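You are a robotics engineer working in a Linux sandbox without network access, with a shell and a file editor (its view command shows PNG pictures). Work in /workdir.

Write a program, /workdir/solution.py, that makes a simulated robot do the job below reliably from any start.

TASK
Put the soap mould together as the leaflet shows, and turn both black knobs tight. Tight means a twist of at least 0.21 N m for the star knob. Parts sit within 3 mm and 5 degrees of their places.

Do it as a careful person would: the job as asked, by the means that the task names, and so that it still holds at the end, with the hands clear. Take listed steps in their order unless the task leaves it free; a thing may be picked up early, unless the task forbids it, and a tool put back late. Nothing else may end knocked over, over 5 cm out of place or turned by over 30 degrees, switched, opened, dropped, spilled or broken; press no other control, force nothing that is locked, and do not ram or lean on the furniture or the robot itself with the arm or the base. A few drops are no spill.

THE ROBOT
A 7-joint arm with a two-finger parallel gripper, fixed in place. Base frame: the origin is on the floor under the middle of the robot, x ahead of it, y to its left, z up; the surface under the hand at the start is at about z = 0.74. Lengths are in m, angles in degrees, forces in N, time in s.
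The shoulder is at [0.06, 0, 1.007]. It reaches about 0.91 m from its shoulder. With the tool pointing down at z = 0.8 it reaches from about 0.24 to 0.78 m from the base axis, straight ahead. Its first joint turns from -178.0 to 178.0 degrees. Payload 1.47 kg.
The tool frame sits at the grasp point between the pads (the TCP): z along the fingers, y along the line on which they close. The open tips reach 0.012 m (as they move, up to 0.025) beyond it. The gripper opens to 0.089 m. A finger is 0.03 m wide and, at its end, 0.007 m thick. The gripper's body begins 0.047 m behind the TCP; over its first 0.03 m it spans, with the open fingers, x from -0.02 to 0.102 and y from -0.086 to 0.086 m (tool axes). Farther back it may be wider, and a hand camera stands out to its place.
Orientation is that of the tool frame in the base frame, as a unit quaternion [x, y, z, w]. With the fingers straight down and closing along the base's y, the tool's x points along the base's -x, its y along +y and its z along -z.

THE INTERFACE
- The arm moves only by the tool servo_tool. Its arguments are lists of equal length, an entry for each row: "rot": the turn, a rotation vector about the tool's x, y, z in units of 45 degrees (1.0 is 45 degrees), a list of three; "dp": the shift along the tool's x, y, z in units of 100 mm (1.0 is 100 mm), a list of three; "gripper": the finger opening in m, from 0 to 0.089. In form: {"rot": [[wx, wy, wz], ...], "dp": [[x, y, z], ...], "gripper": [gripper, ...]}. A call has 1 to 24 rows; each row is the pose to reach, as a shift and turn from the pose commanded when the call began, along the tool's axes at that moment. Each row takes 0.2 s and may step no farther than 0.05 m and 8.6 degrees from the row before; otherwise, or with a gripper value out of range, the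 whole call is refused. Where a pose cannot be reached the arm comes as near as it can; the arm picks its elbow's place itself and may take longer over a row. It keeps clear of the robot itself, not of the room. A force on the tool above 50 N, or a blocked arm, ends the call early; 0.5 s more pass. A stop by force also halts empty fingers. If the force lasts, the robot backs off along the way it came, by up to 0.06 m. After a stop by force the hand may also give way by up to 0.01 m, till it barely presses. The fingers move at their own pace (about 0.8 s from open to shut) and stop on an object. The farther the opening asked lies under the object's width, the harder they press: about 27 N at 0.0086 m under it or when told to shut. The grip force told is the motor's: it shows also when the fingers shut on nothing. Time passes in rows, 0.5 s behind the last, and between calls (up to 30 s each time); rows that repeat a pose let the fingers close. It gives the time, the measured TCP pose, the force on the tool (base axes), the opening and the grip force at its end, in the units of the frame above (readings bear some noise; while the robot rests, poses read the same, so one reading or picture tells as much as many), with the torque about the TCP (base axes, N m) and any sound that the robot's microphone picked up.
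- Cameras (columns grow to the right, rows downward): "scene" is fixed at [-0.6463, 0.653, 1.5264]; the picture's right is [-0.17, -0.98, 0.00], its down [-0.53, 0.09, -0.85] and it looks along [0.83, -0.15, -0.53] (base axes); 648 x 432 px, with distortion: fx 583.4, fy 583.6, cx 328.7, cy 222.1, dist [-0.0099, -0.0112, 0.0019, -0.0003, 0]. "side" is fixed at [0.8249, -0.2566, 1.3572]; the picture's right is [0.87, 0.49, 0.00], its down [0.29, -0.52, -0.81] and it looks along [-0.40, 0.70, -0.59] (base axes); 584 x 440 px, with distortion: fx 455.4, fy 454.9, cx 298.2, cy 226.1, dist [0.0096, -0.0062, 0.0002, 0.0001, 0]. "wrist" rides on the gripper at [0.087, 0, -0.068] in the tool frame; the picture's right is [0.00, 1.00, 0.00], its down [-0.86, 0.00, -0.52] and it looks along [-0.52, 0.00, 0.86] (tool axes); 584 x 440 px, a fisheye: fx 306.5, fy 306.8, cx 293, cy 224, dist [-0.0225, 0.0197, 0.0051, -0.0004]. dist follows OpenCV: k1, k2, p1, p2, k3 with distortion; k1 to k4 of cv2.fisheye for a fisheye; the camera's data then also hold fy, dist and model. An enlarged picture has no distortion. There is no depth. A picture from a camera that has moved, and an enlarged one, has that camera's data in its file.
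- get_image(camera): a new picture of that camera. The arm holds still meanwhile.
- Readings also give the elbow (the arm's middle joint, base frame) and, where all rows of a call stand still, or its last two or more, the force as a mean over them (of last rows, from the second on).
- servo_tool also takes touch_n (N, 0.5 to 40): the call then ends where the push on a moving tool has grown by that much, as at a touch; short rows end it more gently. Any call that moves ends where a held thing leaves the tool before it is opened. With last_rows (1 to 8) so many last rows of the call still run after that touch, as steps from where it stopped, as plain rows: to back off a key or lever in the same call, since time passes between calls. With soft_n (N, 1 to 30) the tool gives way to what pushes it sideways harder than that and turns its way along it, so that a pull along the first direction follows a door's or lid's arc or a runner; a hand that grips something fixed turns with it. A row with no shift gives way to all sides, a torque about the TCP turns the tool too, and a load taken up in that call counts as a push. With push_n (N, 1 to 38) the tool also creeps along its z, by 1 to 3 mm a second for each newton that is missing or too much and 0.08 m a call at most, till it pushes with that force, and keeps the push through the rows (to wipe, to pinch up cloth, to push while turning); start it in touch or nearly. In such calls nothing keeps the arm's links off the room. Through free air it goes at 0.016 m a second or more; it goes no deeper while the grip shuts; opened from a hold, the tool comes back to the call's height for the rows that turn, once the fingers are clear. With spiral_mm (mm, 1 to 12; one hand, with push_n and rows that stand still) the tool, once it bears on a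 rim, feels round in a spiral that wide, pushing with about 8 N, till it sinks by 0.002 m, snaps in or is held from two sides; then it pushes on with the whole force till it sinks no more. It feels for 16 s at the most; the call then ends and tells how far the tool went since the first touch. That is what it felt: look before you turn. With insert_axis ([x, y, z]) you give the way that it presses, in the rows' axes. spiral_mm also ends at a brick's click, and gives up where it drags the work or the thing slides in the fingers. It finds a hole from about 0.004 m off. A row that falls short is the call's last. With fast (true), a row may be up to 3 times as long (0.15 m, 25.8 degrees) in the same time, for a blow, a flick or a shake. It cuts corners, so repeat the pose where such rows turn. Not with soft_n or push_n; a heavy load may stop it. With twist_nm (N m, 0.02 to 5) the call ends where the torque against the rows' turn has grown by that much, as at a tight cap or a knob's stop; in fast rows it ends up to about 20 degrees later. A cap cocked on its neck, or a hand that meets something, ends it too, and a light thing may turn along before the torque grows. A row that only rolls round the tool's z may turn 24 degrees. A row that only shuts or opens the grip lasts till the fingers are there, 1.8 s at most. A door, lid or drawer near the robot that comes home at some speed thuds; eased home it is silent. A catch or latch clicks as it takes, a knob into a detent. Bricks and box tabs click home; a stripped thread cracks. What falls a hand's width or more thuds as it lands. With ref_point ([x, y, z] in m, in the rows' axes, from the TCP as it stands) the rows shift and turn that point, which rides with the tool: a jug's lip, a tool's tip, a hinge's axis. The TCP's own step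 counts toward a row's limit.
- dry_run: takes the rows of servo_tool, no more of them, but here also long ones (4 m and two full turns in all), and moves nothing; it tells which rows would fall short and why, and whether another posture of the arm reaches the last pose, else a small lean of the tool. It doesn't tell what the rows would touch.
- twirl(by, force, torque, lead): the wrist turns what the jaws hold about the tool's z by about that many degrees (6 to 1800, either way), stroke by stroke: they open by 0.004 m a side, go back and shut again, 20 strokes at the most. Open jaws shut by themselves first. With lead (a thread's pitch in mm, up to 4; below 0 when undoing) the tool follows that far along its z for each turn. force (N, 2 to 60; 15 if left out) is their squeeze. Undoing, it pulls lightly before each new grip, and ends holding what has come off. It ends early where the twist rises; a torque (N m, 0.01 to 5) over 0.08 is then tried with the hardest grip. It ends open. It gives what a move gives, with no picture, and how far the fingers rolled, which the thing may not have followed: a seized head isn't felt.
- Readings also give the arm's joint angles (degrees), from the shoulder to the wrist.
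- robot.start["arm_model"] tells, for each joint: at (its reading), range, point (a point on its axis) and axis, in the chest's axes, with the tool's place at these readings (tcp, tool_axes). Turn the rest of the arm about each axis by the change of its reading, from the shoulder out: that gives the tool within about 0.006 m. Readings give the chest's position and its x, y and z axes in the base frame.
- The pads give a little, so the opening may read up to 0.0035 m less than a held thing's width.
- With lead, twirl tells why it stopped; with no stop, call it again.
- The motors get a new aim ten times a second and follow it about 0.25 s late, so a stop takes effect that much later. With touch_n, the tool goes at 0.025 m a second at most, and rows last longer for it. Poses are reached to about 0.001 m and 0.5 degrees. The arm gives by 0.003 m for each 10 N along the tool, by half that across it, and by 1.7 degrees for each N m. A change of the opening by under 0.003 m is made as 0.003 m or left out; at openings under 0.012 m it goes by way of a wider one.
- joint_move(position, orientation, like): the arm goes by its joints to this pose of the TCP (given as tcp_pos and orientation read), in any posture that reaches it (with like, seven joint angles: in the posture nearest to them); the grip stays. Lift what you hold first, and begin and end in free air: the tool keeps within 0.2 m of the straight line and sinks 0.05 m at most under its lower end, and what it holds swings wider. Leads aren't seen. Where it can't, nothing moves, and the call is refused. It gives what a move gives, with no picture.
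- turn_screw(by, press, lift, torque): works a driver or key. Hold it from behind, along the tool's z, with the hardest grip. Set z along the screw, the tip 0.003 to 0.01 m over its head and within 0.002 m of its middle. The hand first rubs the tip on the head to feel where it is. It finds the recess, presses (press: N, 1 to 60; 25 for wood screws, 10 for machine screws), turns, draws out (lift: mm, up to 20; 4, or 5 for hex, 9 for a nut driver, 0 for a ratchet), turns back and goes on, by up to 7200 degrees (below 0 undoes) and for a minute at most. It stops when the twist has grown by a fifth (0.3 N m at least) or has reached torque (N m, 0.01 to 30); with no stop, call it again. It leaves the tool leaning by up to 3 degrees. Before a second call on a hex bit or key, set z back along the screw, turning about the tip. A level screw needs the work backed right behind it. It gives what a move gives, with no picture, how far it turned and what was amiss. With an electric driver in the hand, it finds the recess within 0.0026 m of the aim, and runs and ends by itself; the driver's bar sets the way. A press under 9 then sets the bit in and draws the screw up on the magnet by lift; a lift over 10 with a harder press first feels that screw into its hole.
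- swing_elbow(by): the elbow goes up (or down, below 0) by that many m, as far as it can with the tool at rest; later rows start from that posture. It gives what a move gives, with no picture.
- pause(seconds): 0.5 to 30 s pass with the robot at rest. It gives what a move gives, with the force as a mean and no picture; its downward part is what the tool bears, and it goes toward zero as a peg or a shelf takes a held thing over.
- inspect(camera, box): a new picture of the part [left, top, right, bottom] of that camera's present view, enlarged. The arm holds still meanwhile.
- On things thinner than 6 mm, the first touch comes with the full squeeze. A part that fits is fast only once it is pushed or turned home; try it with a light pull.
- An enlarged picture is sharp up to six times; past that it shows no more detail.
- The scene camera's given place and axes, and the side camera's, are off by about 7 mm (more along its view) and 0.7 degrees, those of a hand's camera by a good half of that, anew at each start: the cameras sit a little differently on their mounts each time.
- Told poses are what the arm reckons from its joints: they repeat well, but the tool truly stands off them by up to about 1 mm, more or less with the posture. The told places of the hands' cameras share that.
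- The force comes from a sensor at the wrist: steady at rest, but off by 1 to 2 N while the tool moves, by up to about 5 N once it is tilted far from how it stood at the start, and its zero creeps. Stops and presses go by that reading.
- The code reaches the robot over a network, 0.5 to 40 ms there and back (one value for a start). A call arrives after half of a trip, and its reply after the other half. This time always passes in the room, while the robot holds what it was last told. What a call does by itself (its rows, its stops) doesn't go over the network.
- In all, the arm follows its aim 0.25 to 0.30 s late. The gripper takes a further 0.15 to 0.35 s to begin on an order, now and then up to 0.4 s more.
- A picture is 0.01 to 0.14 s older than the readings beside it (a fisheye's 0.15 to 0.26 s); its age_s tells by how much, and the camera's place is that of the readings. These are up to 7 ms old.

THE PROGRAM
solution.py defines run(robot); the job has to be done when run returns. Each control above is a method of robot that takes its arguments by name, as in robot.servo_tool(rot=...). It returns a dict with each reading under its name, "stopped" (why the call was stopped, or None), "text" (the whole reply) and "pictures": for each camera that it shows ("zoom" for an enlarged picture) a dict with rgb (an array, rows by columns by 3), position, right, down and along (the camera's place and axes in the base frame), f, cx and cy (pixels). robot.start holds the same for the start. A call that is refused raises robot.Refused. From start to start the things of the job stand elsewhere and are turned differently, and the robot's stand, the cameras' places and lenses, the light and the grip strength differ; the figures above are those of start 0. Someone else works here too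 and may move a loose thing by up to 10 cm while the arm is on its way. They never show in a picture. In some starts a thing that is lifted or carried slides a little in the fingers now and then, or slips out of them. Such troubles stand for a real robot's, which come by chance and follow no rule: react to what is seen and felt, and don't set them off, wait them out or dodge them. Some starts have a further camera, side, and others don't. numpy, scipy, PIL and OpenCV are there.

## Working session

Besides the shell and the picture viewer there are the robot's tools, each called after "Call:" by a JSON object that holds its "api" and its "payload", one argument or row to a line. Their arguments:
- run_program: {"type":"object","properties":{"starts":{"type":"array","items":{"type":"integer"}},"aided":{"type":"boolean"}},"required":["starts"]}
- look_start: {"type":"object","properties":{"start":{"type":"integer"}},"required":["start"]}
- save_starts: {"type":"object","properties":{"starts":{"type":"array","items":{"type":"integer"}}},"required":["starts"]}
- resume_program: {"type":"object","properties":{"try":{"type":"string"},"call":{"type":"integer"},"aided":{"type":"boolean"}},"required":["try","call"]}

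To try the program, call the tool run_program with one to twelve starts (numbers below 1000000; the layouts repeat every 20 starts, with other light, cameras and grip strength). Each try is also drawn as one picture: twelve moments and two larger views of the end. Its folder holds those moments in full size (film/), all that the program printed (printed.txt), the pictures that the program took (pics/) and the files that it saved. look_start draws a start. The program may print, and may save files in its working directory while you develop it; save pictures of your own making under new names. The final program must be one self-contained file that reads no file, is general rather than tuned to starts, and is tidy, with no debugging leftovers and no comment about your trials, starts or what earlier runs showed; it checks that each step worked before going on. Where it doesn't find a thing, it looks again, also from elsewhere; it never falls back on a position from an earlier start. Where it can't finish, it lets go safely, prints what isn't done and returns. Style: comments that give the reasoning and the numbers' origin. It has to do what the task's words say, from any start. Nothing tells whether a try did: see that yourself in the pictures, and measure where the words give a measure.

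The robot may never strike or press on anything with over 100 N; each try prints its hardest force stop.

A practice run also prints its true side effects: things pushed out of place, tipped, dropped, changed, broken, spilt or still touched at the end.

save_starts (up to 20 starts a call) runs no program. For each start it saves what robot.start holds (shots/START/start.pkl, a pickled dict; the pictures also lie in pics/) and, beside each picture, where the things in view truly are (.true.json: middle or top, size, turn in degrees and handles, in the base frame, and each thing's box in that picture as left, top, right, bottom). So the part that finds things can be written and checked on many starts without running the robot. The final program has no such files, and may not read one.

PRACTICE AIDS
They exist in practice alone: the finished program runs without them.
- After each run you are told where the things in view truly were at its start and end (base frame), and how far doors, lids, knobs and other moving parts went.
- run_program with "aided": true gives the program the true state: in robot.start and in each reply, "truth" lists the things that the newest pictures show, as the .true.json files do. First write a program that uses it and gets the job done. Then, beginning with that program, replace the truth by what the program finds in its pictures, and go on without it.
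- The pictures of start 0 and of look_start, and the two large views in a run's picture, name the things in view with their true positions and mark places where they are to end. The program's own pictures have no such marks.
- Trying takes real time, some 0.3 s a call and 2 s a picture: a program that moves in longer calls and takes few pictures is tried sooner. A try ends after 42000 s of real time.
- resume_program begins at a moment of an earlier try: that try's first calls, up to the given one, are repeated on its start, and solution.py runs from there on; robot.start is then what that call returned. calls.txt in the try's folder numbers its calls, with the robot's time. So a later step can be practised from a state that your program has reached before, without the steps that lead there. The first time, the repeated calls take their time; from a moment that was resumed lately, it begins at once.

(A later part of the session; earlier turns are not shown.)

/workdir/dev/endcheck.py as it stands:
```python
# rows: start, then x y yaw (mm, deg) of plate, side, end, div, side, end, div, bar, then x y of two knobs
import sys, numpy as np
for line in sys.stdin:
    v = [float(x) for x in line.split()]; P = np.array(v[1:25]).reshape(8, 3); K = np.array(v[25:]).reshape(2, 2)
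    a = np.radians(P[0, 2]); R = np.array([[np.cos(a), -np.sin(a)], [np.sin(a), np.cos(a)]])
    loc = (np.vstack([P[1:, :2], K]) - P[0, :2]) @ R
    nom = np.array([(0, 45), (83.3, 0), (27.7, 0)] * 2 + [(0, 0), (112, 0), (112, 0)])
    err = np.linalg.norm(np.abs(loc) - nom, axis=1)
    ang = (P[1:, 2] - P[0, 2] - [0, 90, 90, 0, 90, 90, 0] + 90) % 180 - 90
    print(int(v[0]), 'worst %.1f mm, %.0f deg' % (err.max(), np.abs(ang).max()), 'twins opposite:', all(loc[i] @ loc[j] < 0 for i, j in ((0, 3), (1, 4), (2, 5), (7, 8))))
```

```bash
cd /workdir && cat src/e_arm.py; cat build.sh; cat dev/debug_tail.py
```

```text
# ---------------------------------------------------------------- the arm

SHOULDER_AT = np.array([0.06, 0.0, 1.007])
WIDE_OPEN = 0.089
CARRY_Z = TABLE + 0.185  # TCP height at which a held board clears the studs by 2 cm
CLEAR_Z = TABLE + 0.29   # and that at which the hand clears a board that stands on its end
FLIP = turn("x", 180)    # from a level frame to the tool pointing down


class GiveUp(Exception):
    """The job cannot be finished."""


class Retry(Exception):
    """An attempt went wrong in a way that another may mend."""


def hand_at(position, yaw, pitch=0.0, roll=0.0):
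    """Fingers down, camera on the `yaw` side; a positive pitch raises the camera."""
    return pose(position) @ turn("ZYX", (yaw, -pitch, roll)) @ FLIP


def hand_angles(tool):
    return Rotation.from_matrix((tool @ FLIP)[:3, :3]).as_euler("ZYX", degrees=True) * (1, -1, 1)


def lean(tool):
    return 180 - tilt(tool)


def azimuth(point):
    return np.degrees(np.arctan2(point[1] - SHOULDER_AT[1], point[0] - SHOULDER_AT[0]))


def outward(point):
    return unit((point - SHOULDER_AT) * (1, 1, 0))


def wrist(tool):
    return apply(tool, (0, 0, -0.247))


def wrist_turn(tool):
    """How far the last joint is turned from its middle, where the camera faces outward."""
    return wrap(heading(tool) - azimuth(wrist(tool)))


def stretch(tool):
    """Shoulder to sixth joint, which lies 0.076 m beside the tool's axis: 0.649 m at most by the arm's model."""
    arm = wrist(tool) - SHOULDER_AT
    along = arm @ tool[:3, 2]
    return np.hypot(along, np.linalg.norm(arm - along * tool[:3, 2]) - 0.076)


def raised(tool, height=CARRY_Z):
    return shift(z=max(0.0, height - tool[2, 3])) @ tool


def reachable(tool):
    """Whether the pose and the way down to it leave 2 cm of stretch and 35 degrees of wrist spare."""
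    return max(stretch(tool), stretch(raised(tool))) < 0.63 and abs(wrist_turn(tool)) < 140


def within_reach(tool):
    """The pose, kept 0.24 m off the shoulder and drawn in toward it as far as it must be."""
    away = outward(tool[:3, 3])
    tool = pose(max(0.0, 0.24 - (tool[:3, 3] - SHOULDER_AT) @ away) * away) @ tool
    for _ in range(200):
        if stretch(tool) < 0.635:
            break
        tool = pose(-3 * MM * away) @ tool
    return tool


def blend(a, b, share):
    return a @ from_vector(share * to_vector(inverse(a) @ b))


def line(a, b, step):
    """Rows from one pose to another; a row may turn by 8.6 degrees."""
    distance, angle = gap(a, b)
    count = int(max(distance / step, angle / 8)) + 1
    return [blend(a, b, (k + 1) / count) for k in range(count)]


class Arm:
    """Moves to poses in the base frame, and takes pictures with the hand's camera."""

    def __init__(self, robot):
        self.robot = robot
        self.read(robot.start)
        self.aim = self.tool
        self.asked = WIDE_OPEN
        self.held_width = None
        self.mount = np.eye(4)
        self.camera_in_tool = inverse(self.tool) @ Picture(robot.start["pictures"]["wrist"]).told

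    def read(self, reply):
        self.reply = reply
        self.tool = pose(reply["tcp_pos"], Rotation.from_quat(reply["orientation"]).as_matrix())
        self.opening = reply["gripper_width"]
        self.torque = np.array(reply["ft_torque"])

    def follow(self, path, loaded=False, **options):
        """Go through the poses, a row each. False if something stopped the arm or it fell short.

        Rows count from the commanded pose, which isn't told, so it is tracked in `aim`. Poses are
        only reached to 1 mm, so a reading corrects it in part, and not at all under load.
        """
        for first in range(0, len(path), 24):
            part = path[first:first + 24]
            rows = np.array([to_vector(inverse(self.aim) @ goal) for goal in part])
            self.read(self.robot.servo_tool(rot=(rows[:, 3:] / (np.pi / 4)).tolist(), dp=(10 * rows[:, :3]).tolist(),
                                            gripper=[float(self.asked)] * len(part), **options))
            short = self.reply["stopped"] or not near(part[-1], self.tool, (15 if loaded else 5) * MM, 2.5)
            self.aim = blend(part[-1], self.tool, 1 if short else 0 if loaded else 0.35)
            if self.held_width and self.opening < min(self.held_width - 2 * MM, 0.8 * self.held_width):
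                self.held_width = None
                raise Retry("it slipped out of the fingers")
            if short:
                return False
        return True

    def move(self, goal, step=0.02, rest=0, **options):
        """Go straight to a pose by `step` a row, then stand still for `rest` rows (a picture needs two)."""
        return self.follow(line(self.aim, goal, step) + [goal] * rest, **options)

    def travel(self, goal):
        """Go up, over everything on the table and down to a pose in free air."""
        # Work close to the shoulder winds the first and third joint up against each other.
        if abs(self.reply["joint angles"][2]) > 60 and not self.held_width:
            self.raise_elbow()
        if self.follow(self.route(goal)):
            return
        if not self.reply["stopped"]:
            self.raise_elbow()
            if self.follow(self.route(goal)):
                return
        raise Retry("the arm was held up on its way")

    def route(self, goal):
        # A hand that is pitched backward has its camera low, and is dealing with a board on its end.
        height = CLEAR_Z if min(self.aim[2, 0], goal[2, 0]) < -0.3 or lean(goal) > 50 else CARRY_Z
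        start, end = raised(self.aim, height), raised(goal, height)
        first, last = hand_angles(start), hand_angles(end)
        # The last joint cannot pass 175 degrees, so it turns by way of its middle.
        joint = -self.reply["joint angles"][6]
        swing = (wrist_turn(end) - joint - wrap(wrist_turn(start) - joint)
                 + wrap(azimuth(wrist(end)) - azimuth(wrist(start))))
        last[0] = first[0] + swing + wrap(last[0] - first[0] - swing)
        count = int(max(gap(start, end)[0] / 0.035, np.abs(last - first).sum() / 7.5)) + 1
        path = [self.aim]
        for t in np.linspace(0, 1, count + 1):
            corner = hand_at(start[:3, 3] + t * (end - start)[:3, 3], *(first + t * (last - first)))
            path += line(path[-1], within_reach(corner), 0.036)
        return path[1:] + line(path[-1], goal, 0.036) + [goal] * 2

    def raise_elbow(self):
        """Rise, and take up the posture with the elbow on top, from which the whole table is in reach."""
        angle = azimuth(self.tool[:3, 3])
        self.move(within_reach(raised(self.aim, CLEAR_Z)), 0.03)
        # A move by the joints may sink by 0.05 m.
        if self.tool[2, 3] < (CLEAR_Z - 0.04 if self.held_width else CARRY_Z):
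            raise Retry("the arm cannot rise")
        goal = raised(hand_at(SHOULDER_AT + 0.4 * outward(self.tool[:3, 3]), angle), CLEAR_Z)
        self.read(self.robot.joint_move(position=goal[:3, 3].tolist(), like=[float(angle), -20, 0, 120, 0, 80, 0],
                                        orientation=Rotation.from_matrix(goal[:3, :3]).as_quat().tolist()))
        self.aim = self.tool

    def wiggle(self, press):
        """Aim `press` (m) lower, 2.5 N for each mm, and circle by up to 2 mm so that a caught edge slips in."""
        low = shift(z=self.tool[2, 3] - self.aim[2, 3] - press) @ self.aim
        path = [shift(radius * np.cos(k), radius * np.sin(k)) @ low @ turn("z", 0.5 * np.sin(1.7 * k))
                for k, radius in enumerate(np.linspace(MM, 2 * MM, 14))]
        self.follow(path + [low], loaded=True)

    def set_opening(self, opening):
        self.asked = float(np.clip(opening, 0, WIDE_OPEN))
        self.follow([self.aim] * 3, loaded=True)

    def release(self, by=5 * MM):
        """Stop pressing, then open by so little that the fingers miss what stands beside them."""
        self.held_width = None
        self.move(self.tool, loaded=True)
        self.set_opening(self.opening + by)

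    def picture(self, data):
        picture = Picture(data, self.mount)
        # The camera's axes are told ten times finer than the tool's quaternion.
        self.camera_in_tool = blend(self.camera_in_tool, inverse(self.tool) @ picture.told, 0.15)
        picture.tool = picture.told @ inverse(self.camera_in_tool)
        picture.hidden_by = [(hand_shape(self.opening), picture.tool)]
        return picture

    def look(self):
        return self.picture(self.robot.get_image(camera="wrist")["pictures"]["wrist"])

    def view(self, target, distance, side=0.0, pitch=22.0):
        """Go and look at a point, with the wrist turned by `side`.

        The fingers hide parts of the picture's lower half, so the point is put 12 degrees over its middle.
        """
        if not self.held_width:
            self.asked = WIDE_OPEN
        tool = hand_at((0, 0, 0), azimuth(target) + side, pitch)
        spot = apply(tool @ self.camera_in_tool, (0, -0.2 * distance, distance))
        # Where the arm falls short, the picture is as good from there.
        if not self.follow(self.route(within_reach(raised(pose(target - spot) @ tool)))):
            self.raise_elbow()
        return self.look()

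    def enlarge(self, picture, place):
        """A knob is small and dark, so it gets an enlarged picture of its place in the present view."""
        pixels = picture.project(apply(place, 1.3 * KNOB.shape.corners()))
        low = np.clip(pixels.min(axis=0) - 12, 0, picture.size - 40).astype(int)
        high = np.clip(pixels.max(axis=0) + 12, low + 40, picture.size).astype(int)
        return self.picture(self.robot.inspect(camera="wrist", box=low.tolist() + high.tolist())["pictures"]["zoom"])

    def measure(self, picture, kind, guess, slack, others):
        """Fit a part near a guess in the present view."""
        return refit(self.enlarge(picture, guess) if kind is KNOB else picture, kind.shape, guess, slack, others)


#!/bin/bash
# usage: build.sh [final]
cd /workdir
cat src/[0a-y]_*.py > solution.py
[ "$1" = final ] || cat dev/debug_tail.py $1 >> solution.py
cd tmp && python3 -c "import runpy; runpy.run_path('/workdir/solution.py'); print('built ok')"


# ======== dev logging (not part of the final program)
import pickle as _pk, sys as _sys, traceback as _tb
np.set_printoptions(suppress=True, linewidth=200, precision=1)
_log = open('log.txt', 'w', buffering=1); _n = [0]; _fits = []; _known = {}; _truths = {}
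def _vec(a): v = to_vector(a); return np.r_[v[:3] * 1000, np.degrees(v[3:])]
def _s(v): return '[' + ' '.join(f'{x:.1f}' for x in v) + ']'
def _isjob(f): return any(isinstance(f.f_locals.get('self'), c) for c in (Job, Mould, Finder, Survey))
def _who():
    f = _sys._getframe(2); names = []
    while f:
        if _isjob(f): names.append(f.f_code.co_name)
        f = f.f_back
    return '<'.join(n for n in names[:2] if n not in ('assemble', 'attempt'))
def _truth(r):
    if r.get('truth'): _truths[_n[0]] = r['truth']
    T = r.get('truth') or []
    for t in (T['things'] if isinstance(T, dict) else T):
        if 'centre' not in t: continue
        c = np.array(t['centre']); K = _known.setdefault(t['name'], [])
        if np.linalg.norm(c - r['tcp_pos']) < 0.06 and r['grasp_force'] > 5: continue
        if not any(np.linalg.norm(c - k) < 0.0025 for k in K):
            K.append(c)
            if _n[0]: print(_n[0], '  TRUE', t['name'], _s(c * 1000), t.get('yaw'), t.get('tilt'), file=_log)
class _Spy:
    def __init__(s, r): s._r = r; s.start = r.start; s.Refused = r.Refused; _truth(r.start); s.last = r.start
    def __getattr__(s, name):
        def call(**kw):
            r = getattr(s._r, name)(**kw); _n[0] += 1
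            who = _who()
            if 'tcp_pos' in r: s.last = r
            if name in ('get_image', 'inspect'): _truth({**s.last, **r})
            elif 'tcp_pos' in r:
                extra = [l for l in r['text'].split('\n') if l.split(':')[0] not in ('clock','tcp_pos','orientation','wrist_force','mean force','ft_torque','gripper_width','grasp_force','joint angles','elbow','chest position','chest axes','stops so far') and not l.startswith('joints allow')]
                extra = ' | '.join(extra).replace("the force on the tool changed by as much as was asked; the commanded pose now lies on the row's line, as far along as the tool got", 'TOUCH')
                print(_n[0], 'M', who, name[:5], len(kw.get('dp', [])), {k: v for k, v in kw.items() if k not in ('rot', 'dp', 'gripper')} or '', f"t{r['clock']:.0f}", _s(np.array(r['tcp_pos']) * 1000), 'F', _s(r.get('mean force', r['wrist_force'])), f"Tz{r['ft_torque'][2]} w{r['gripper_width']*1000:.1f} g{r['grasp_force']:.0f} j{r['joint angles'][2]:.0f}/{r['joint angles'][6]:.0f}", '!! ' + extra if extra else '', file=_log)
            return r
        return call
_job = []; _init0 = Job.__init__
def _init(self, robot): _job.append(self); _init0(self, robot)
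Job.__init__ = _init
_refit0, _find0 = refit, find
_names = {id(k.shape): k.name for k in list(globals().values()) if isinstance(k, Kind)}
def _keep(p, shape, place): _fits.append((_n[0], _names.get(id(shape), 'plate'), place, p.camera, p.lens, [(s.boxes, q) for s, q in p.hidden_by], None if id(shape) in _names else dict(_job[0].mould.parts.items() and [(STEPS.index(k), v) for k, v in _job[0].mould.parts.items()])))
def refit(picture, shape, guess, *a, **k):
    f = _refit0(picture, shape, guess, *a, **k)
    if True:
        print(_n[0], '  fit', _who(), _names.get(id(shape), 'mould'), f'{f.share:.2f} n{f.count} d', _s(_vec(inverse(guess) @ f.place)), '@', _s(f.place[:3, 3] * 1000), f'{heading(f.place):.1f}', file=_log); _keep(picture, shape, f.place)
    return f
def find(picture, kind, *a, **k):
    F = _find0(picture, kind, *a, **k)
    print(_n[0], '  find', _who(), kind.name, *[f'{f.share:.2f} n{f.count}{_s(f.place[:3, 3] * 1000)}{heading(f.place):.0f}/{tilt(f.place):.0f}' for f in F[:3]], file=_log)
    for f in F[:3]: _keep(picture, kind.shape, f.place)
    return F
_print = print
def print(*a, file=None, **k):
    if file is None: _print(_n[0], 'PRINT', *a, file=_log)
    else: _print(*a, file=file)
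_lower0 = Job.lower
def _lower(self, goal, *a):
    n = _n[0]; ok = _lower0(self, goal, *a); print('PUT', ok, 'calls', _n[0] - n, _s(_vec(inverse(goal) @ self.arm.tool)[:3])); return ok
Job.lower = _lower
_sv0 = Survey.__init__
def _sv(self, *a):
    _sv0(self, *a); _pk.dump((self.bare, edge_points(self.things), self.ground[0, 0]), open(f'survey{_n[0]}.pkl', 'wb'))
Survey.__init__ = _sv
_sd0 = Job.set_down
def _sd(self, kind, grip, target):
    print('NOTE set_down', _s(target[:3, 3] * 1000), 'hand', _s(hand_angles(target @ grip)), f'az {azimuth(target[:3, 3]):.0f}'); return _sd0(self, kind, grip, target)
Job.set_down = _sd
_run0 = run
def run(robot):
    try: _run0(_Spy(robot))
    except Exception: _print('EXC', _tb.format_exc()[-400:], file=_log); _print(_tb.format_exc()[-100:])
    finally: _pk.dump(_fits, open('fits.pkl', 'wb')); _pk.dump(_truths, open('truths.pkl', 'wb'))
_ck0 = Finder.confirm_knob
def _ck(self, o, hint, slack):
    r = _ck0(self, o, hint, slack); print('NOTE confirm_knob', _s(hint[:3, 3] * 1000), None if r is None else (_s(r[:3, 3] * 1000), round(tilt(r)), round(np.degrees(np.arctan2(r[1, 2], r[0, 2]))))); return r
Finder.confirm_knob = _ck
```

```bash
cd /workdir && md5sum solution.py bak/solution_v6_final.py
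```

```text
149552100fe1276a7968b6f1beb6ecc6  solution.py
149552100fe1276a7968b6f1beb6ecc6  bak/solution_v6_final.py
```

Call:
{"api": "run_program", "payload": {
  "starts": [60,61,62,63,64,65,66,67,68,69]
}}

```text
start 60: the program ran to its end; ended at 787 s after 270 calls; force stops 0; side effects: none; picture: runs/031_start60/film.png
truly, at the start (base frame, m): soap mould plate middle [0.4, 0.4, 0.789], turned 126.0 degrees; mould side board middle [0.143, 0.705, 0.775], turned 49.0 degrees; mould end board middle [0.644, 0.305, 0.772], turned 53.0 degrees; mould divider middle [0.689, 0.271, 0.772], turned 53.0 degrees; mould side board middle [0.196, 0.659, 0.775], turned 49.0 degrees; mould end board middle [0.734, 0.238, 0.772], turned 53.0 degrees; mould divider middle [0.779, 0.205, 0.772], turned 53.0 degrees; wooden clamp bar middle [0.19, 0.56, 0.759], turned 53.0 degrees; star knob middle [0.594, 0.18, 0.754], turned -37.0 degrees; star knob middle [0.675, 0.12, 0.754], turned -37.0 degrees; first soap mould tray middle [0.199, 0.656, 0.749], turned -41.0 degrees
truly, at the end (base frame, m): soap mould plate middle [0.4, 0.4, 0.789], turned 126.0 degrees; mould side board middle [0.436, 0.427, 0.782], turned 126.0 degrees; mould end board middle [0.449, 0.334, 0.785], turned 36.0 degrees; mould divider middle [0.384, 0.423, 0.785], turned 36.0 degrees; mould side board middle [0.363, 0.374, 0.782], turned 126.0 degrees; mould end board middle [0.351, 0.468, 0.785], turned 36.0 degrees; mould divider middle [0.415, 0.378, 0.785], turned 36.0 degrees; wooden clamp bar middle [0.401, 0.401, 0.82], turned 126.0 degrees; star knob middle [0.334, 0.491, 0.836], turned 18.0 degrees; star knob middle [0.466, 0.31, 0.836], turned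 19.0 degrees; first soap mould tray middle [0.2, 0.656, 0.749], turned -41.0 degrees; soap mould leaflet middle [0.675, 0.649, 0.873], turned -47.0 degrees
truly, parts that move: gift box lid turns from 0 (shut) to 115 (open) degrees: 110 at the start, 110 to 110 on the way, 110 at the end
Trouble with the clamp bar: the hand met something beside it.
The mould is together and both knobs are tight.

start 61: the program ran to its end; ended at 803 s after 296 calls; force stops 0; side effects: none; picture: runs/031_start61/film.png
truly, at the start (base frame, m): soap mould plate middle [0.457, 0.417, 0.789], turned -123.0 degrees; mould side board middle [0.186, 0.64, 0.775], turned 38.0 degrees; mould end board middle [0.613, 0.214, 0.772], turned 51.0 degrees; mould divider middle [0.656, 0.178, 0.772], turned 51.0 degrees; mould side board middle [0.229, 0.585, 0.775], turned 38.0 degrees; mould end board middle [0.7, 0.143, 0.772], turned 51.0 degrees; mould divider middle [0.743, 0.107, 0.772], turned 51.0 degrees; wooden clamp bar middle [0.126, 0.679, 0.747], turned -143.0 degrees; star knob middle [0.558, 0.091, 0.754], turned -39.0 degrees; star knob middle [0.635, 0.028, 0.754], turned -39.0 degrees; first soap mould tray middle [0.232, 0.581, 0.749], turned -52.0 degrees
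truly, at the end (base frame, m): soap mould plate middle [0.457, 0.417, 0.789], turned -123.0 degrees; mould side board middle [0.419, 0.441, 0.782], turned 57.0 degrees; mould end board middle [0.503, 0.486, 0.785], turned -33.0 degrees; mould divider middle [0.472, 0.44, 0.785], turned -33.0 degrees; mould side board middle [0.494, 0.392, 0.782], turned 57.0 degrees; mould end board middle [0.411, 0.347, 0.785], turned -33.0 degrees; mould divider middle [0.441, 0.393, 0.785], turned -34.0 degrees; wooden clamp bar middle [0.456, 0.416, 0.82], turned 56.0 degrees; star knob middle [0.518, 0.511, 0.836], turned 5.0 degrees; star knob middle [0.395, 0.324, 0.836], turned 9.0 degrees; soap mould leaflet middle [0.716, 0.588, 0.873], turned -45.0 degrees; first soap mould tray middle [0.232, 0.581, 0.749], turned -52.0 degrees
truly, parts that move: gift box lid turns from 0 (shut) to 115 (open) degrees: 110 at the start, 110 to 110 on the way, 110 at the end
Trouble with the clamp bar: the hand met something beside it.
Trouble with the knob: it is no longer where it was.
The mould is together and both knobs are tight.

start 62: the program ran to its end; ended at 735 s after 256 calls; force stops 0; side effects: none; picture: runs/031_start62/film.png
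truly, at the start (base frame, m): soap mould plate middle [0.352, 0.515, 0.789], turned -44.0 degrees; mould side board middle [0.078, 0.752, 0.775], turned 48.0 degrees; mould end board middle [0.505, 0.356, 0.772], turned 43.0 degrees; mould divider middle [0.543, 0.315, 0.772], turned 43.0 degrees; mould side board middle [0.13, 0.705, 0.775], turned 48.0 degrees; mould end board middle [0.581, 0.274, 0.772], turned 43.0 degrees; mould divider middle [0.619, 0.233, 0.772], turned 43.0 degrees; wooden clamp bar middle [0.186, 0.655, 0.759], turned 48.0 degrees; star knob middle [0.434, 0.241, 0.754], turned -47.0 degrees; star knob middle [0.502, 0.168, 0.754], turned -47.0 degrees; second soap mould tray middle [0.526, 0.259, 0.749], turned -47.0 degrees
truly, at the end (base frame, m): soap mould plate middle [0.352, 0.515, 0.789], turned -44.0 degrees; mould side board middle [0.383, 0.547, 0.782], turned 136.0 degrees; mould end board middle [0.411, 0.457, 0.785], turned 46.0 degrees; mould divider middle [0.372, 0.496, 0.785], turned 46.0 degrees; mould side board middle [0.321, 0.483, 0.782], turned 136.0 degrees; mould end board middle [0.293, 0.573, 0.785], turned 46.0 degrees; mould divider middle [0.332, 0.534, 0.785], turned 46.0 degrees; wooden clamp bar middle [0.352, 0.516, 0.82], turned 136.0 degrees; star knob middle [0.271, 0.593, 0.836], turned -31.0 degrees; star knob middle [0.432, 0.437, 0.836], turned -35.0 degrees; soap mould leaflet middle [0.594, 0.697, 0.873], turned -52.0 degrees; first soap mould tray middle [0.134, 0.702, 0.749], turned -42.0 degrees; second soap mould tray middle [0.526, 0.259, 0.749], turned -47.0 degrees
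The mould is together and both knobs are tight.

start 63: the program ran to its end; ended at 745 s after 261 calls; force stops 0; side effects: none; picture: runs/031_start63/film.png
truly, at the start (base frame, m): soap mould plate middle [0.489, -0.061, 0.789], turned -170.0 degrees; mould side board middle [0.48, 0.37, 0.775], turned 0.0 degrees; mould end board middle [0.53, -0.21, 0.772], turned 0.0 degrees; mould divider middle [0.53, -0.266, 0.772], turned 0.0 degrees; mould side board middle [0.48, 0.3, 0.775], turned 0.0 degrees; mould end board middle [0.53, -0.322, 0.772], turned 0.0 degrees; mould divider middle [0.53, -0.378, 0.772], turned 0.0 degrees; wooden clamp bar middle [0.387, 0.165, 0.758], turned -148.0 degrees; star knob middle [0.4, -0.245, 0.754], turned -90.0 degrees; star knob middle [0.4, -0.345, 0.754], turned -90.0 degrees; second soap mould tray middle [0.48, -0.295, 0.749], turned -90.0 degrees; soap mould leaflet middle [0.78, 0.0, 0.873], turned -90.0 degrees
truly, at the end (base frame, m): soap mould plate middle [0.489, -0.061, 0.789], turned -170.0 degrees; mould side board middle [0.48, -0.017, 0.782], turned 10.0 degrees; mould end board middle [0.569, -0.047, 0.785], turned -80.0 degrees; mould divider middle [0.461, -0.066, 0.785], turned -80.0 degrees; mould side board middle [0.496, -0.106, 0.782], turned 10.0 degrees; mould end board middle [0.406, -0.076, 0.785], turned -80.0 degrees; mould divider middle [0.515, -0.056, 0.785], turned -80.0 degrees; wooden clamp bar middle [0.488, -0.06, 0.82], turned -170.0 degrees; star knob middle [0.379, -0.081, 0.836], turned -35.0 degrees; star knob middle [0.599, -0.041, 0.836], turned -40.0 degrees; second soap mould tray middle [0.48, -0.295, 0.749], turned -90.0 degrees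; soap mould leaflet middle [0.78, 0.0, 0.873], turned -90.0 degrees; first soap mould tray middle [0.48, 0.295, 0.749], turned -90.0 degrees
The mould is together and both knobs are tight.

start 64: the program ran to its end; ended at 748 s after 263 calls; force stops 0; side effects: none; picture: runs/031_start64/film.png
truly, at the start (base frame, m): soap mould plate middle [0.441, 0.36, 0.789], turned -153.0 degrees; mould side board middle [0.141, 0.586, 0.775], turned 54.0 degrees; mould end board middle [0.619, 0.185, 0.772], turned 34.0 degrees; mould divider middle [0.65, 0.138, 0.772], turned 34.0 degrees; mould side board middle [0.198, 0.545, 0.775], turned 54.0 degrees; mould end board middle [0.681, 0.091, 0.772], turned 34.0 degrees; mould divider middle [0.712, 0.045, 0.772], turned 34.0 degrees; wooden clamp bar middle [0.253, 0.44, 0.759], turned -121.0 degrees; star knob middle [0.53, 0.083, 0.754], turned -56.0 degrees; star knob middle [0.585, 0.0, 0.754], turned -56.0 degrees; first soap mould tray middle [0.202, 0.542, 0.749], turned -36.0 degrees; second soap mould tray middle [0.624, 0.086, 0.749], turned -56.0 degrees
truly, at the end (base frame, m): soap mould plate middle [0.441, 0.361, 0.789], turned -153.0 degrees; mould side board middle [0.462, 0.321, 0.782], turned 27.0 degrees; mould end board middle [0.515, 0.4, 0.785], turned 118.0 degrees; mould divider middle [0.416, 0.349, 0.785], turned 117.0 degrees; mould side board middle [0.421, 0.401, 0.782], turned 27.0 degrees; mould end board middle [0.368, 0.324, 0.785], turned 117.0 degrees; mould divider middle [0.466, 0.374, 0.785], turned 117.0 degrees; wooden clamp bar middle [0.442, 0.362, 0.82], turned -153.0 degrees; star knob middle [0.541, 0.412, 0.836], turned -78.0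 degrees; star knob middle [0.342, 0.309, 0.836], turned -20.0 degrees; soap mould leaflet middle [0.683, 0.537, 0.873], turned -36.0 degrees; first soap mould tray middle [0.202, 0.542, 0.749], turned -36.0 degrees; second soap mould tray middle [0.624, 0.086, 0.749], turned -56.0 degrees
truly, parts that move: gift box lid turns from 0 (shut) to 115 (open) degrees: 110 at the start, 110 to 110 on the way, 110 at the end
The mould is together and both knobs are tight.

start 65: the program ran to its end; ended at 752 s after 262 calls; force stops 0; side effects: none; picture: runs/031_start65/film.png
truly, at the start (base frame, m): soap mould plate middle [0.46, 0.387, 0.789], turned -110.0 degrees; mould side board middle [0.156, 0.633, 0.775], turned 42.0 degrees; mould end board middle [0.589, 0.26, 0.772], turned 43.0 degrees; mould divider middle [0.627, 0.22, 0.772], turned 43.0 degrees; mould side board middle [0.203, 0.581, 0.775], turned 42.0 degrees; mould end board middle [0.666, 0.179, 0.772], turned 43.0 degrees; mould divider middle [0.704, 0.138, 0.772], turned 43.0 degrees; wooden clamp bar middle [0.253, 0.526, 0.759], turned 42.0 degrees; star knob middle [0.518, 0.146, 0.754], turned -47.0 degrees; star knob middle [0.587, 0.073, 0.754], turned -47.0 degrees; second soap mould tray middle [0.611, 0.164, 0.749], turned -47.0 degrees
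truly, at the end (base frame, m): soap mould plate middle [0.46, 0.387, 0.789], turned -110.0 degrees; mould side board middle [0.503, 0.372, 0.782], turned 70.0 degrees; mould end board middle [0.489, 0.465, 0.785], turned -20.0 degrees; mould divider middle [0.471, 0.414, 0.785], turned -20.0 degrees; mould side board middle [0.418, 0.403, 0.782], turned 70.0 degrees; mould end board middle [0.432, 0.309, 0.785], turned -20.0 degrees; mould divider middle [0.451, 0.362, 0.785], turned -20.0 degrees; wooden clamp bar middle [0.461, 0.387, 0.82], turned 70.0 degrees; star knob middle [0.421, 0.282, 0.836], turned -117.0 degrees; star knob middle [0.498, 0.492, 0.836], turned 26.0 degrees; soap mould leaflet middle [0.701, 0.593, 0.873], turned -53.0 degrees; first soap mould tray middle [0.206, 0.577, 0.749], turned -48.0 degrees; second soap mould tray middle [0.611, 0.164, 0.749], turned -47.0 degrees
The mould is together and both knobs are tight.

start 66: the program ran to its end; ended at 792 s after 287 calls; force stops 0; side effects: none; picture: runs/031_start66/film.png
truly, at the start (base frame, m): soap mould plate middle [0.504, 0.382, 0.789], turned 16.0 degrees; mould side board middle [0.239, 0.673, 0.775], turned 32.0 degrees; mould end board middle [0.703, 0.221, 0.772], turned 49.0 degrees; mould divider middle [0.745, 0.184, 0.772], turned 49.0 degrees; mould side board middle [0.276, 0.614, 0.775], turned 32.0 degrees; mould end board middle [0.787, 0.147, 0.772], turned 49.0 degrees; mould divider middle [0.83, 0.11, 0.772], turned 49.0 degrees; wooden clamp bar middle [0.315, 0.55, 0.759], turned 32.0 degrees; star knob middle [0.644, 0.1, 0.754], turned -41.0 degrees; star knob middle [0.719, 0.034, 0.754], turned -41.0 degrees
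truly, at the end (base frame, m): soap mould plate middle [0.504, 0.382, 0.789], turned 16.0 degrees; mould side board middle [0.517, 0.339, 0.782], turned 16.0 degrees; mould end board middle [0.584, 0.405, 0.785], turned 106.0 degrees; mould divider middle [0.53, 0.39, 0.785], turned 106.0 degrees; mould side board middle [0.492, 0.425, 0.782], turned 16.0 degrees; mould end board middle [0.425, 0.36, 0.785], turned 106.0 degrees; mould divider middle [0.478, 0.375, 0.785], turned 106.0 degrees; wooden clamp bar middle [0.504, 0.382, 0.82], turned 16.0 degrees; star knob middle [0.612, 0.413, 0.836], turned -35.0 degrees; star knob middle [0.396, 0.352, 0.836], turned -22.0 degrees; soap mould leaflet middle [0.77, 0.521, 0.873], turned -47.0 degrees; first soap mould tray middle [0.279, 0.61, 0.749], turned -58.0 degrees; second soap mould tray middle [0.734, 0.127, 0.749], turned -41.0 degrees
Trouble with the knob: it is no longer where it was.
The mould is together and both knobs are tight.

start 67: the program ran to its end; ended at 738 s after 256 calls; force stops 0; side effects: none; picture: runs/031_start67/film.png
truly, at the start (base frame, m): soap mould plate middle [0.32, 0.399, 0.789], turned -95.0 degrees; mould side board middle [0.073, 0.729, 0.775], turned 36.0 degrees; mould end board middle [0.495, 0.249, 0.772], turned 45.0 degrees; mould divider middle [0.534, 0.21, 0.772], turned 45.0 degrees; mould side board middle [0.114, 0.673, 0.775], turned 36.0 degrees; mould end board middle [0.574, 0.17, 0.772], turned 45.0 degrees; mould divider middle [0.614, 0.131, 0.772], turned 45.0 degrees; wooden clamp bar middle [0.115, 0.569, 0.759], turned 28.0 degrees; star knob middle [0.428, 0.133, 0.754], turned -45.0 degrees; star knob middle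 [0.499, 0.062, 0.754], turned -45.0 degrees; first soap mould tray middle [0.117, 0.669, 0.749], turned -54.0 degrees
truly, at the end (base frame, m): soap mould plate middle [0.319, 0.398, 0.789], turned -95.0 degrees; mould side board middle [0.275, 0.403, 0.782], turned 85.0 degrees; mould end board middle [0.313, 0.315, 0.785], turned -5.0 degrees; mould divider middle [0.317, 0.371, 0.785], turned -5.0 degrees; mould side board middle [0.365, 0.394, 0.782], turned 85.0 degrees; mould end board middle [0.328, 0.481, 0.785], turned -5.0 degrees; mould divider middle [0.323, 0.426, 0.785], turned -5.0 degrees; wooden clamp bar middle [0.32, 0.398, 0.82], turned 85.0 degrees; star knob middle [0.33, 0.51, 0.836], turned -23.0 degrees; star knob middle [0.309, 0.287, 0.836], turned -26.0 degrees; soap mould leaflet middle [0.62, 0.523, 0.873], turned -37.0 degrees; first soap mould tray middle [0.117, 0.669, 0.749], turned -54.0 degrees; second soap mould tray middle [0.52, 0.154, 0.749], turned -45.0 degrees
truly, parts that move: gift box lid turns from 0 (shut) to 115 (open) degrees: 110 at the start, 110 to 110 on the way, 110 at the end
The mould is together and both knobs are tight.

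start 68: the program ran to its end; ended at 760 s after 263 calls; force stops 0; side effects: none; picture: runs/031_start68/film.png
truly, at the start (base frame, m): soap mould plate middle [0.506, 0.037, 0.789], turned -7.0 degrees; mould side board middle [0.516, 0.375, 0.775], turned 2.0 degrees; mould end board middle [0.493, -0.244, 0.772], turned 19.0 degrees; mould divider middle [0.511, -0.296, 0.772], turned 19.0 degrees; mould side board middle [0.518, 0.305, 0.775], turned 2.0 degrees; mould end board middle [0.529, -0.349, 0.772], turned 19.0 degrees; mould divider middle [0.548, -0.402, 0.772], turned 19.0 degrees; wooden clamp bar middle [0.485, 0.183, 0.759], turned -169.0 degrees; star knob middle [0.381, -0.319, 0.754], turned -71.0 degrees; star knob middle [0.414, -0.414, 0.754], turned -71.0 degrees; first soap mould tray middle [0.518, 0.3, 0.749], turned -88.0 degrees
truly, at the end (base frame, m): soap mould plate middle [0.505, 0.037, 0.789], turned -7.0 degrees; mould side board middle [0.5, -0.007, 0.782], turned -7.0 degrees; mould end board middle [0.588, 0.027, 0.785], turned 84.0 degrees; mould divider middle [0.478, 0.041, 0.785], turned 83.0 degrees; mould side board middle [0.511, 0.082, 0.782], turned -7.0 degrees; mould end board middle [0.423, 0.047, 0.785], turned 84.0 degrees; mould divider middle [0.533, 0.034, 0.785], turned 84.0 degrees; wooden clamp bar middle [0.504, 0.037, 0.82], turned 173.0 degrees; star knob middle [0.394, 0.05, 0.836], turned -61.0 degrees; star knob middle [0.617, 0.024, 0.836], turned -57.0 degrees; soap mould leaflet middle [0.813, 0.025, 0.873], turned -91.0 degrees; first soap mould tray middle [0.518, 0.3, 0.749], turned -88.0 degrees; second soap mould tray middle [0.473, -0.34, 0.749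], turned -71.0 degrees
The mould is together and both knobs are tight.

start 69: the program ran to its end; ended at 761 s after 258 calls; force stops 0; side effects: none; picture: runs/031_start69/film.png
truly, at the start (base frame, m): soap mould plate middle [0.404, 0.264, 0.789], turned 0.0 degrees; mould side board middle [0.183, 0.615, 0.775], turned 37.0 degrees; mould end board middle [0.622, 0.151, 0.772], turned 52.0 degrees; mould divider middle [0.666, 0.117, 0.772], turned 52.0 degrees; mould side board middle [0.225, 0.559, 0.775], turned 37.0 degrees; mould end board middle [0.71, 0.083, 0.772], turned 52.0 degrees; mould divider middle [0.755, 0.049, 0.772], turned 52.0 degrees; wooden clamp bar middle [0.27, 0.499, 0.759], turned 37.0 degrees; star knob middle [0.57, 0.027, 0.754], turned -38.0 degrees; star knob middle [0.649, -0.034, 0.754], turned -38.0 degrees; second soap mould tray middle [0.658, 0.06, 0.749], turned -38.0 degrees
truly, at the end (base frame, m): soap mould plate middle [0.404, 0.263, 0.789], turned 0.0 degrees; mould side board middle [0.405, 0.218, 0.782], turned 0.0 degrees; mould end board middle [0.321, 0.262, 0.785], turned 90.0 degrees; mould divider middle [0.432, 0.263, 0.785], turned 91.0 degrees; mould side board middle [0.404, 0.308, 0.782], turned 0.0 degrees; mould end board middle [0.487, 0.263, 0.785], turned 90.0 degrees; mould divider middle [0.377, 0.262, 0.785], turned 90.0 degrees; wooden clamp bar middle [0.404, 0.263, 0.82], turned 0.0 degrees; star knob middle [0.516, 0.264, 0.836], turned -46.0 degrees; star knob middle [0.292, 0.263, 0.836], turned -40.0 degrees; soap mould leaflet middle [0.723, 0.463, 0.873], turned -35.0 degrees; second soap mould tray middle [0.658, 0.06, 0.749], turned -38.0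 degrees
The mould is together and both knobs are tight.
```

```bash
cd /workdir && python3 dev/endcheck.py <<'EOF'
60 400 400 126 436 427 126 449 334 36 384 423 36 363 374 126 351 468 36 415 378 36 401 401 126 334 491 466 310
61 457 417 -123 419 441 57 503 486 -33 472 440 -33 494 392 57 411 347 -33 441 393 -34 456 416 56 518 511 395 324
62 352 515 -44 383 547 136 411 457 46 372 496 46 321 483 136 293 573 46 332 534 46 352 516 136 271 593 432 437
63 489 -61 -170 480 -17 10 569 -47 -80 461 -66 -80 496 -106 10 406 -76 -80 515 -56 -80 488 -60 -170 379 -81 599 -41
64 441 361 -153 462 321 27 515 400 118 416 349 117 421 401 27 368 324 117 466 374 117 442 362 -153 541 412 342 309
65 460 387 -110 503 372 70 489 465 -20 471 414 -20 418 403 70 432 309 -20 451 362 -20 461 387 70 421 282 498 492
66 504 382 16 517 339 16 584 405 106 530 390 106 492 425 16 425 360 106 478 375 106 504 382 16 612 413 396 352
67 319 398 -95 275 403 85 313 315 -5 317 371 -5 365 394 85 328 481 -5 323 426 -5 320 398 85 330 510 309 287
68 505 37 -7 500 -7 -7 588 27 84 478 41 83 511 82 -7 423 47 84 533 34 84 504 37 173 394 50 617 24
69 404 263 0 405 218 0 321 262 90 432 263 91 404 308 0 487 263 90 377 262 90 404 263 0 516 264 292 263
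EOF
python3 - <<'EOF'
from PIL import Image, ImageDraw
import glob
tiles=[]
for run,ss in (('029',range(50,60)),('031',range(60,70))):
    for s in ss:
        f=sorted(glob.glob(f'/workdir/runs/{run}_start{s}/pics/*_wrist.png'))[-1]
        im=Image.open(f).convert('RGB').crop((142,100,442,420)); ImageDraw.Draw(im).text((4,4),str(s),fill=(255,0,0)); tiles.append(im)
m=Image.new('RGB',(300*5,320*4))
for i,t in enumerate(tiles): m.paste(t,(300*(i%5),320*(i//5)))
m.save('/workdir/tmp/ends.png')
EOF
md5sum solution.py bak/solution_v6_final.py runs/031_start60/solution.py; grep -nE "open\(|pickle|truth|imwrite|\.save\(|sleep|[Ss]tart [0-9]|trial|earlier run" solution.py; grep -n "print(" solution.py; cat runs/029_start5*/printed.txt | sort | uniq -c
```

```text
60 worst 1.4 mm, 0 deg twins opposite: True
61 worst 1.4 mm, 1 deg twins opposite: True
62 worst 1.0 mm, 0 deg twins opposite: True
63 worst 2.1 mm, 0 deg twins opposite: True
64 worst 1.5 mm, 1 deg twins opposite: True
65 worst 1.8 mm, 0 deg twins opposite: True
66 worst 1.4 mm, 0 deg twins opposite: True
67 worst 1.7 mm, 0 deg twins opposite: True
68 worst 1.1 mm, 1 deg twins opposite: True
69 worst 1.2 mm, 1 deg twins opposite: True
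149552100fe1276a7968b6f1beb6ecc6  solution.py
149552100fe1276a7968b6f1beb6ecc6  bak/solution_v6_final.py
149552100fe1276a7968b6f1beb6ecc6  runs/031_start60/solution.py
1542:                print(f"Trouble with the {step.kind.name}: {trouble}.")
1555:        print("The mould is together and both knobs are tight.")
1560:        print(f"Stopped, as {reason}. Not done: " + ", ".join(step.kind.name for step in job.left_to_do()) + ".")
     10 The mould is together and both knobs are tight.
      1 Trouble with the clamp bar: the hand met something beside it.
      1 Trouble with the divider: it would not go in.
      1 Trouble with the end board: it has slid too far for the finger to pass between post and side board.
      1 Trouble with the knob: it did not come tight.
      2 Trouble with the knob: it is no longer where it was.
```

View /workdir/tmp/ends.png

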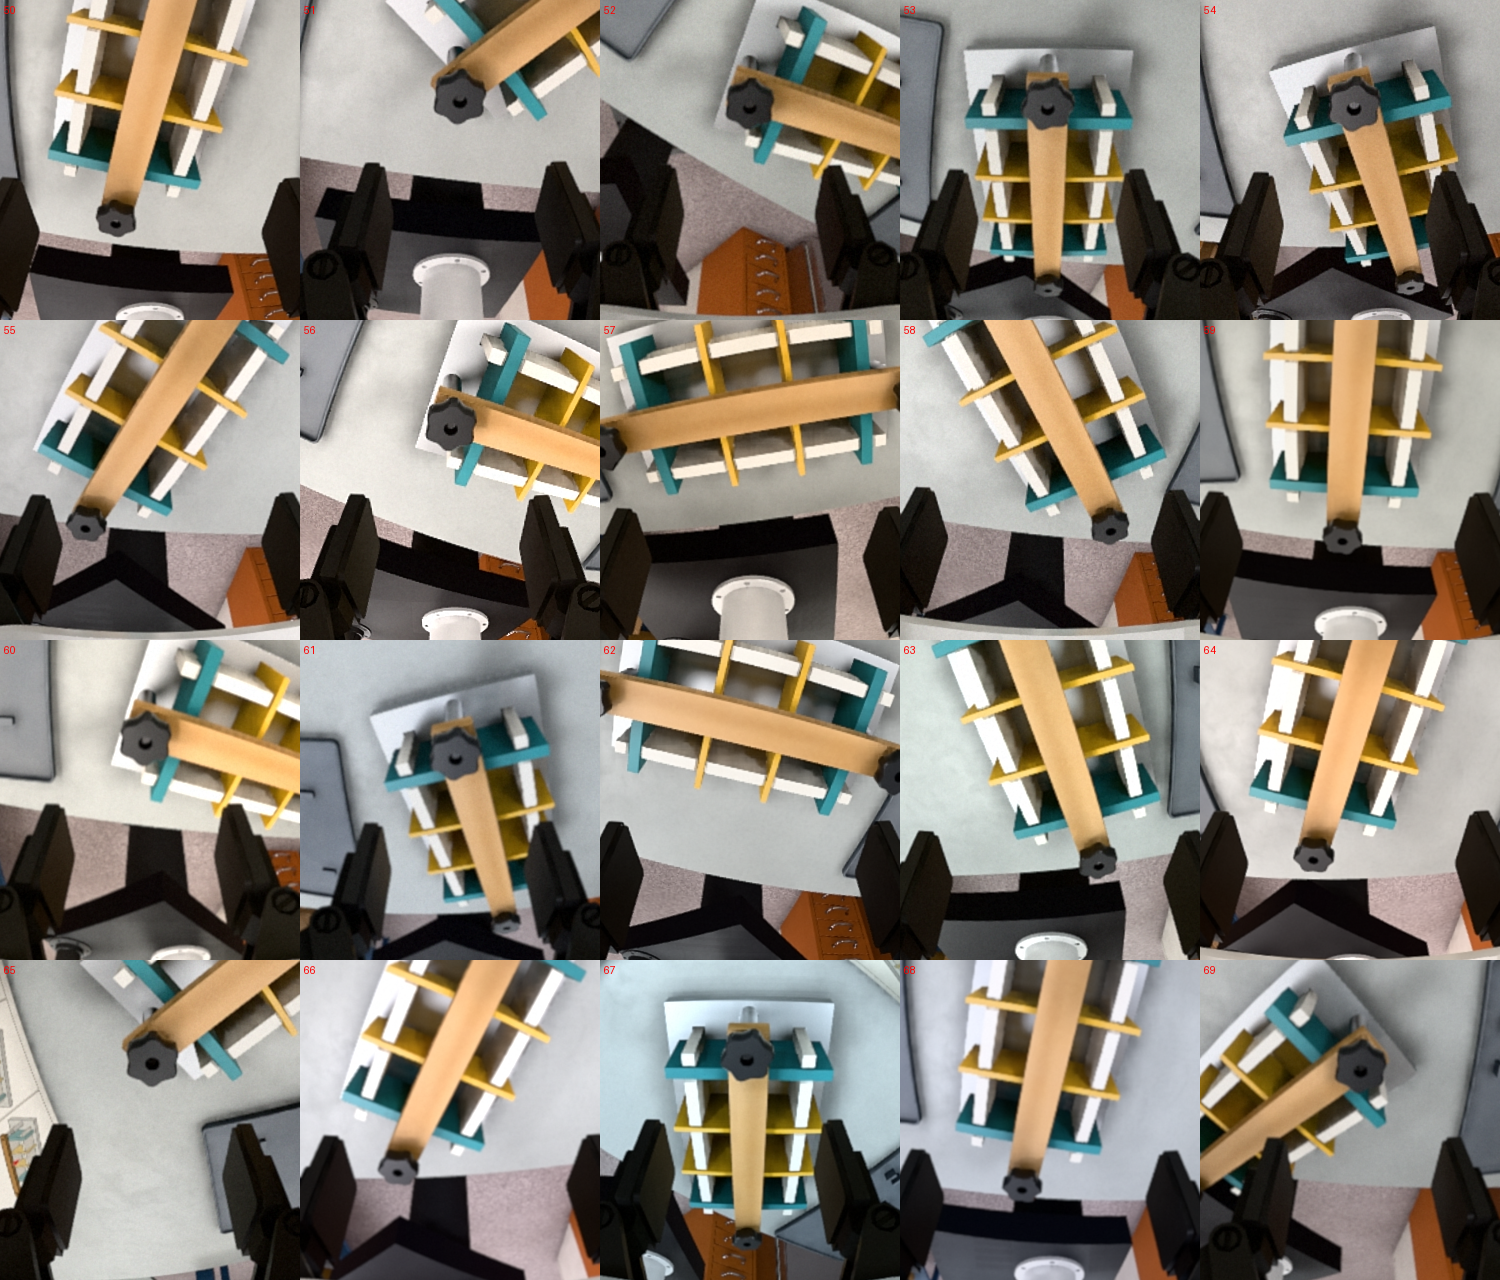

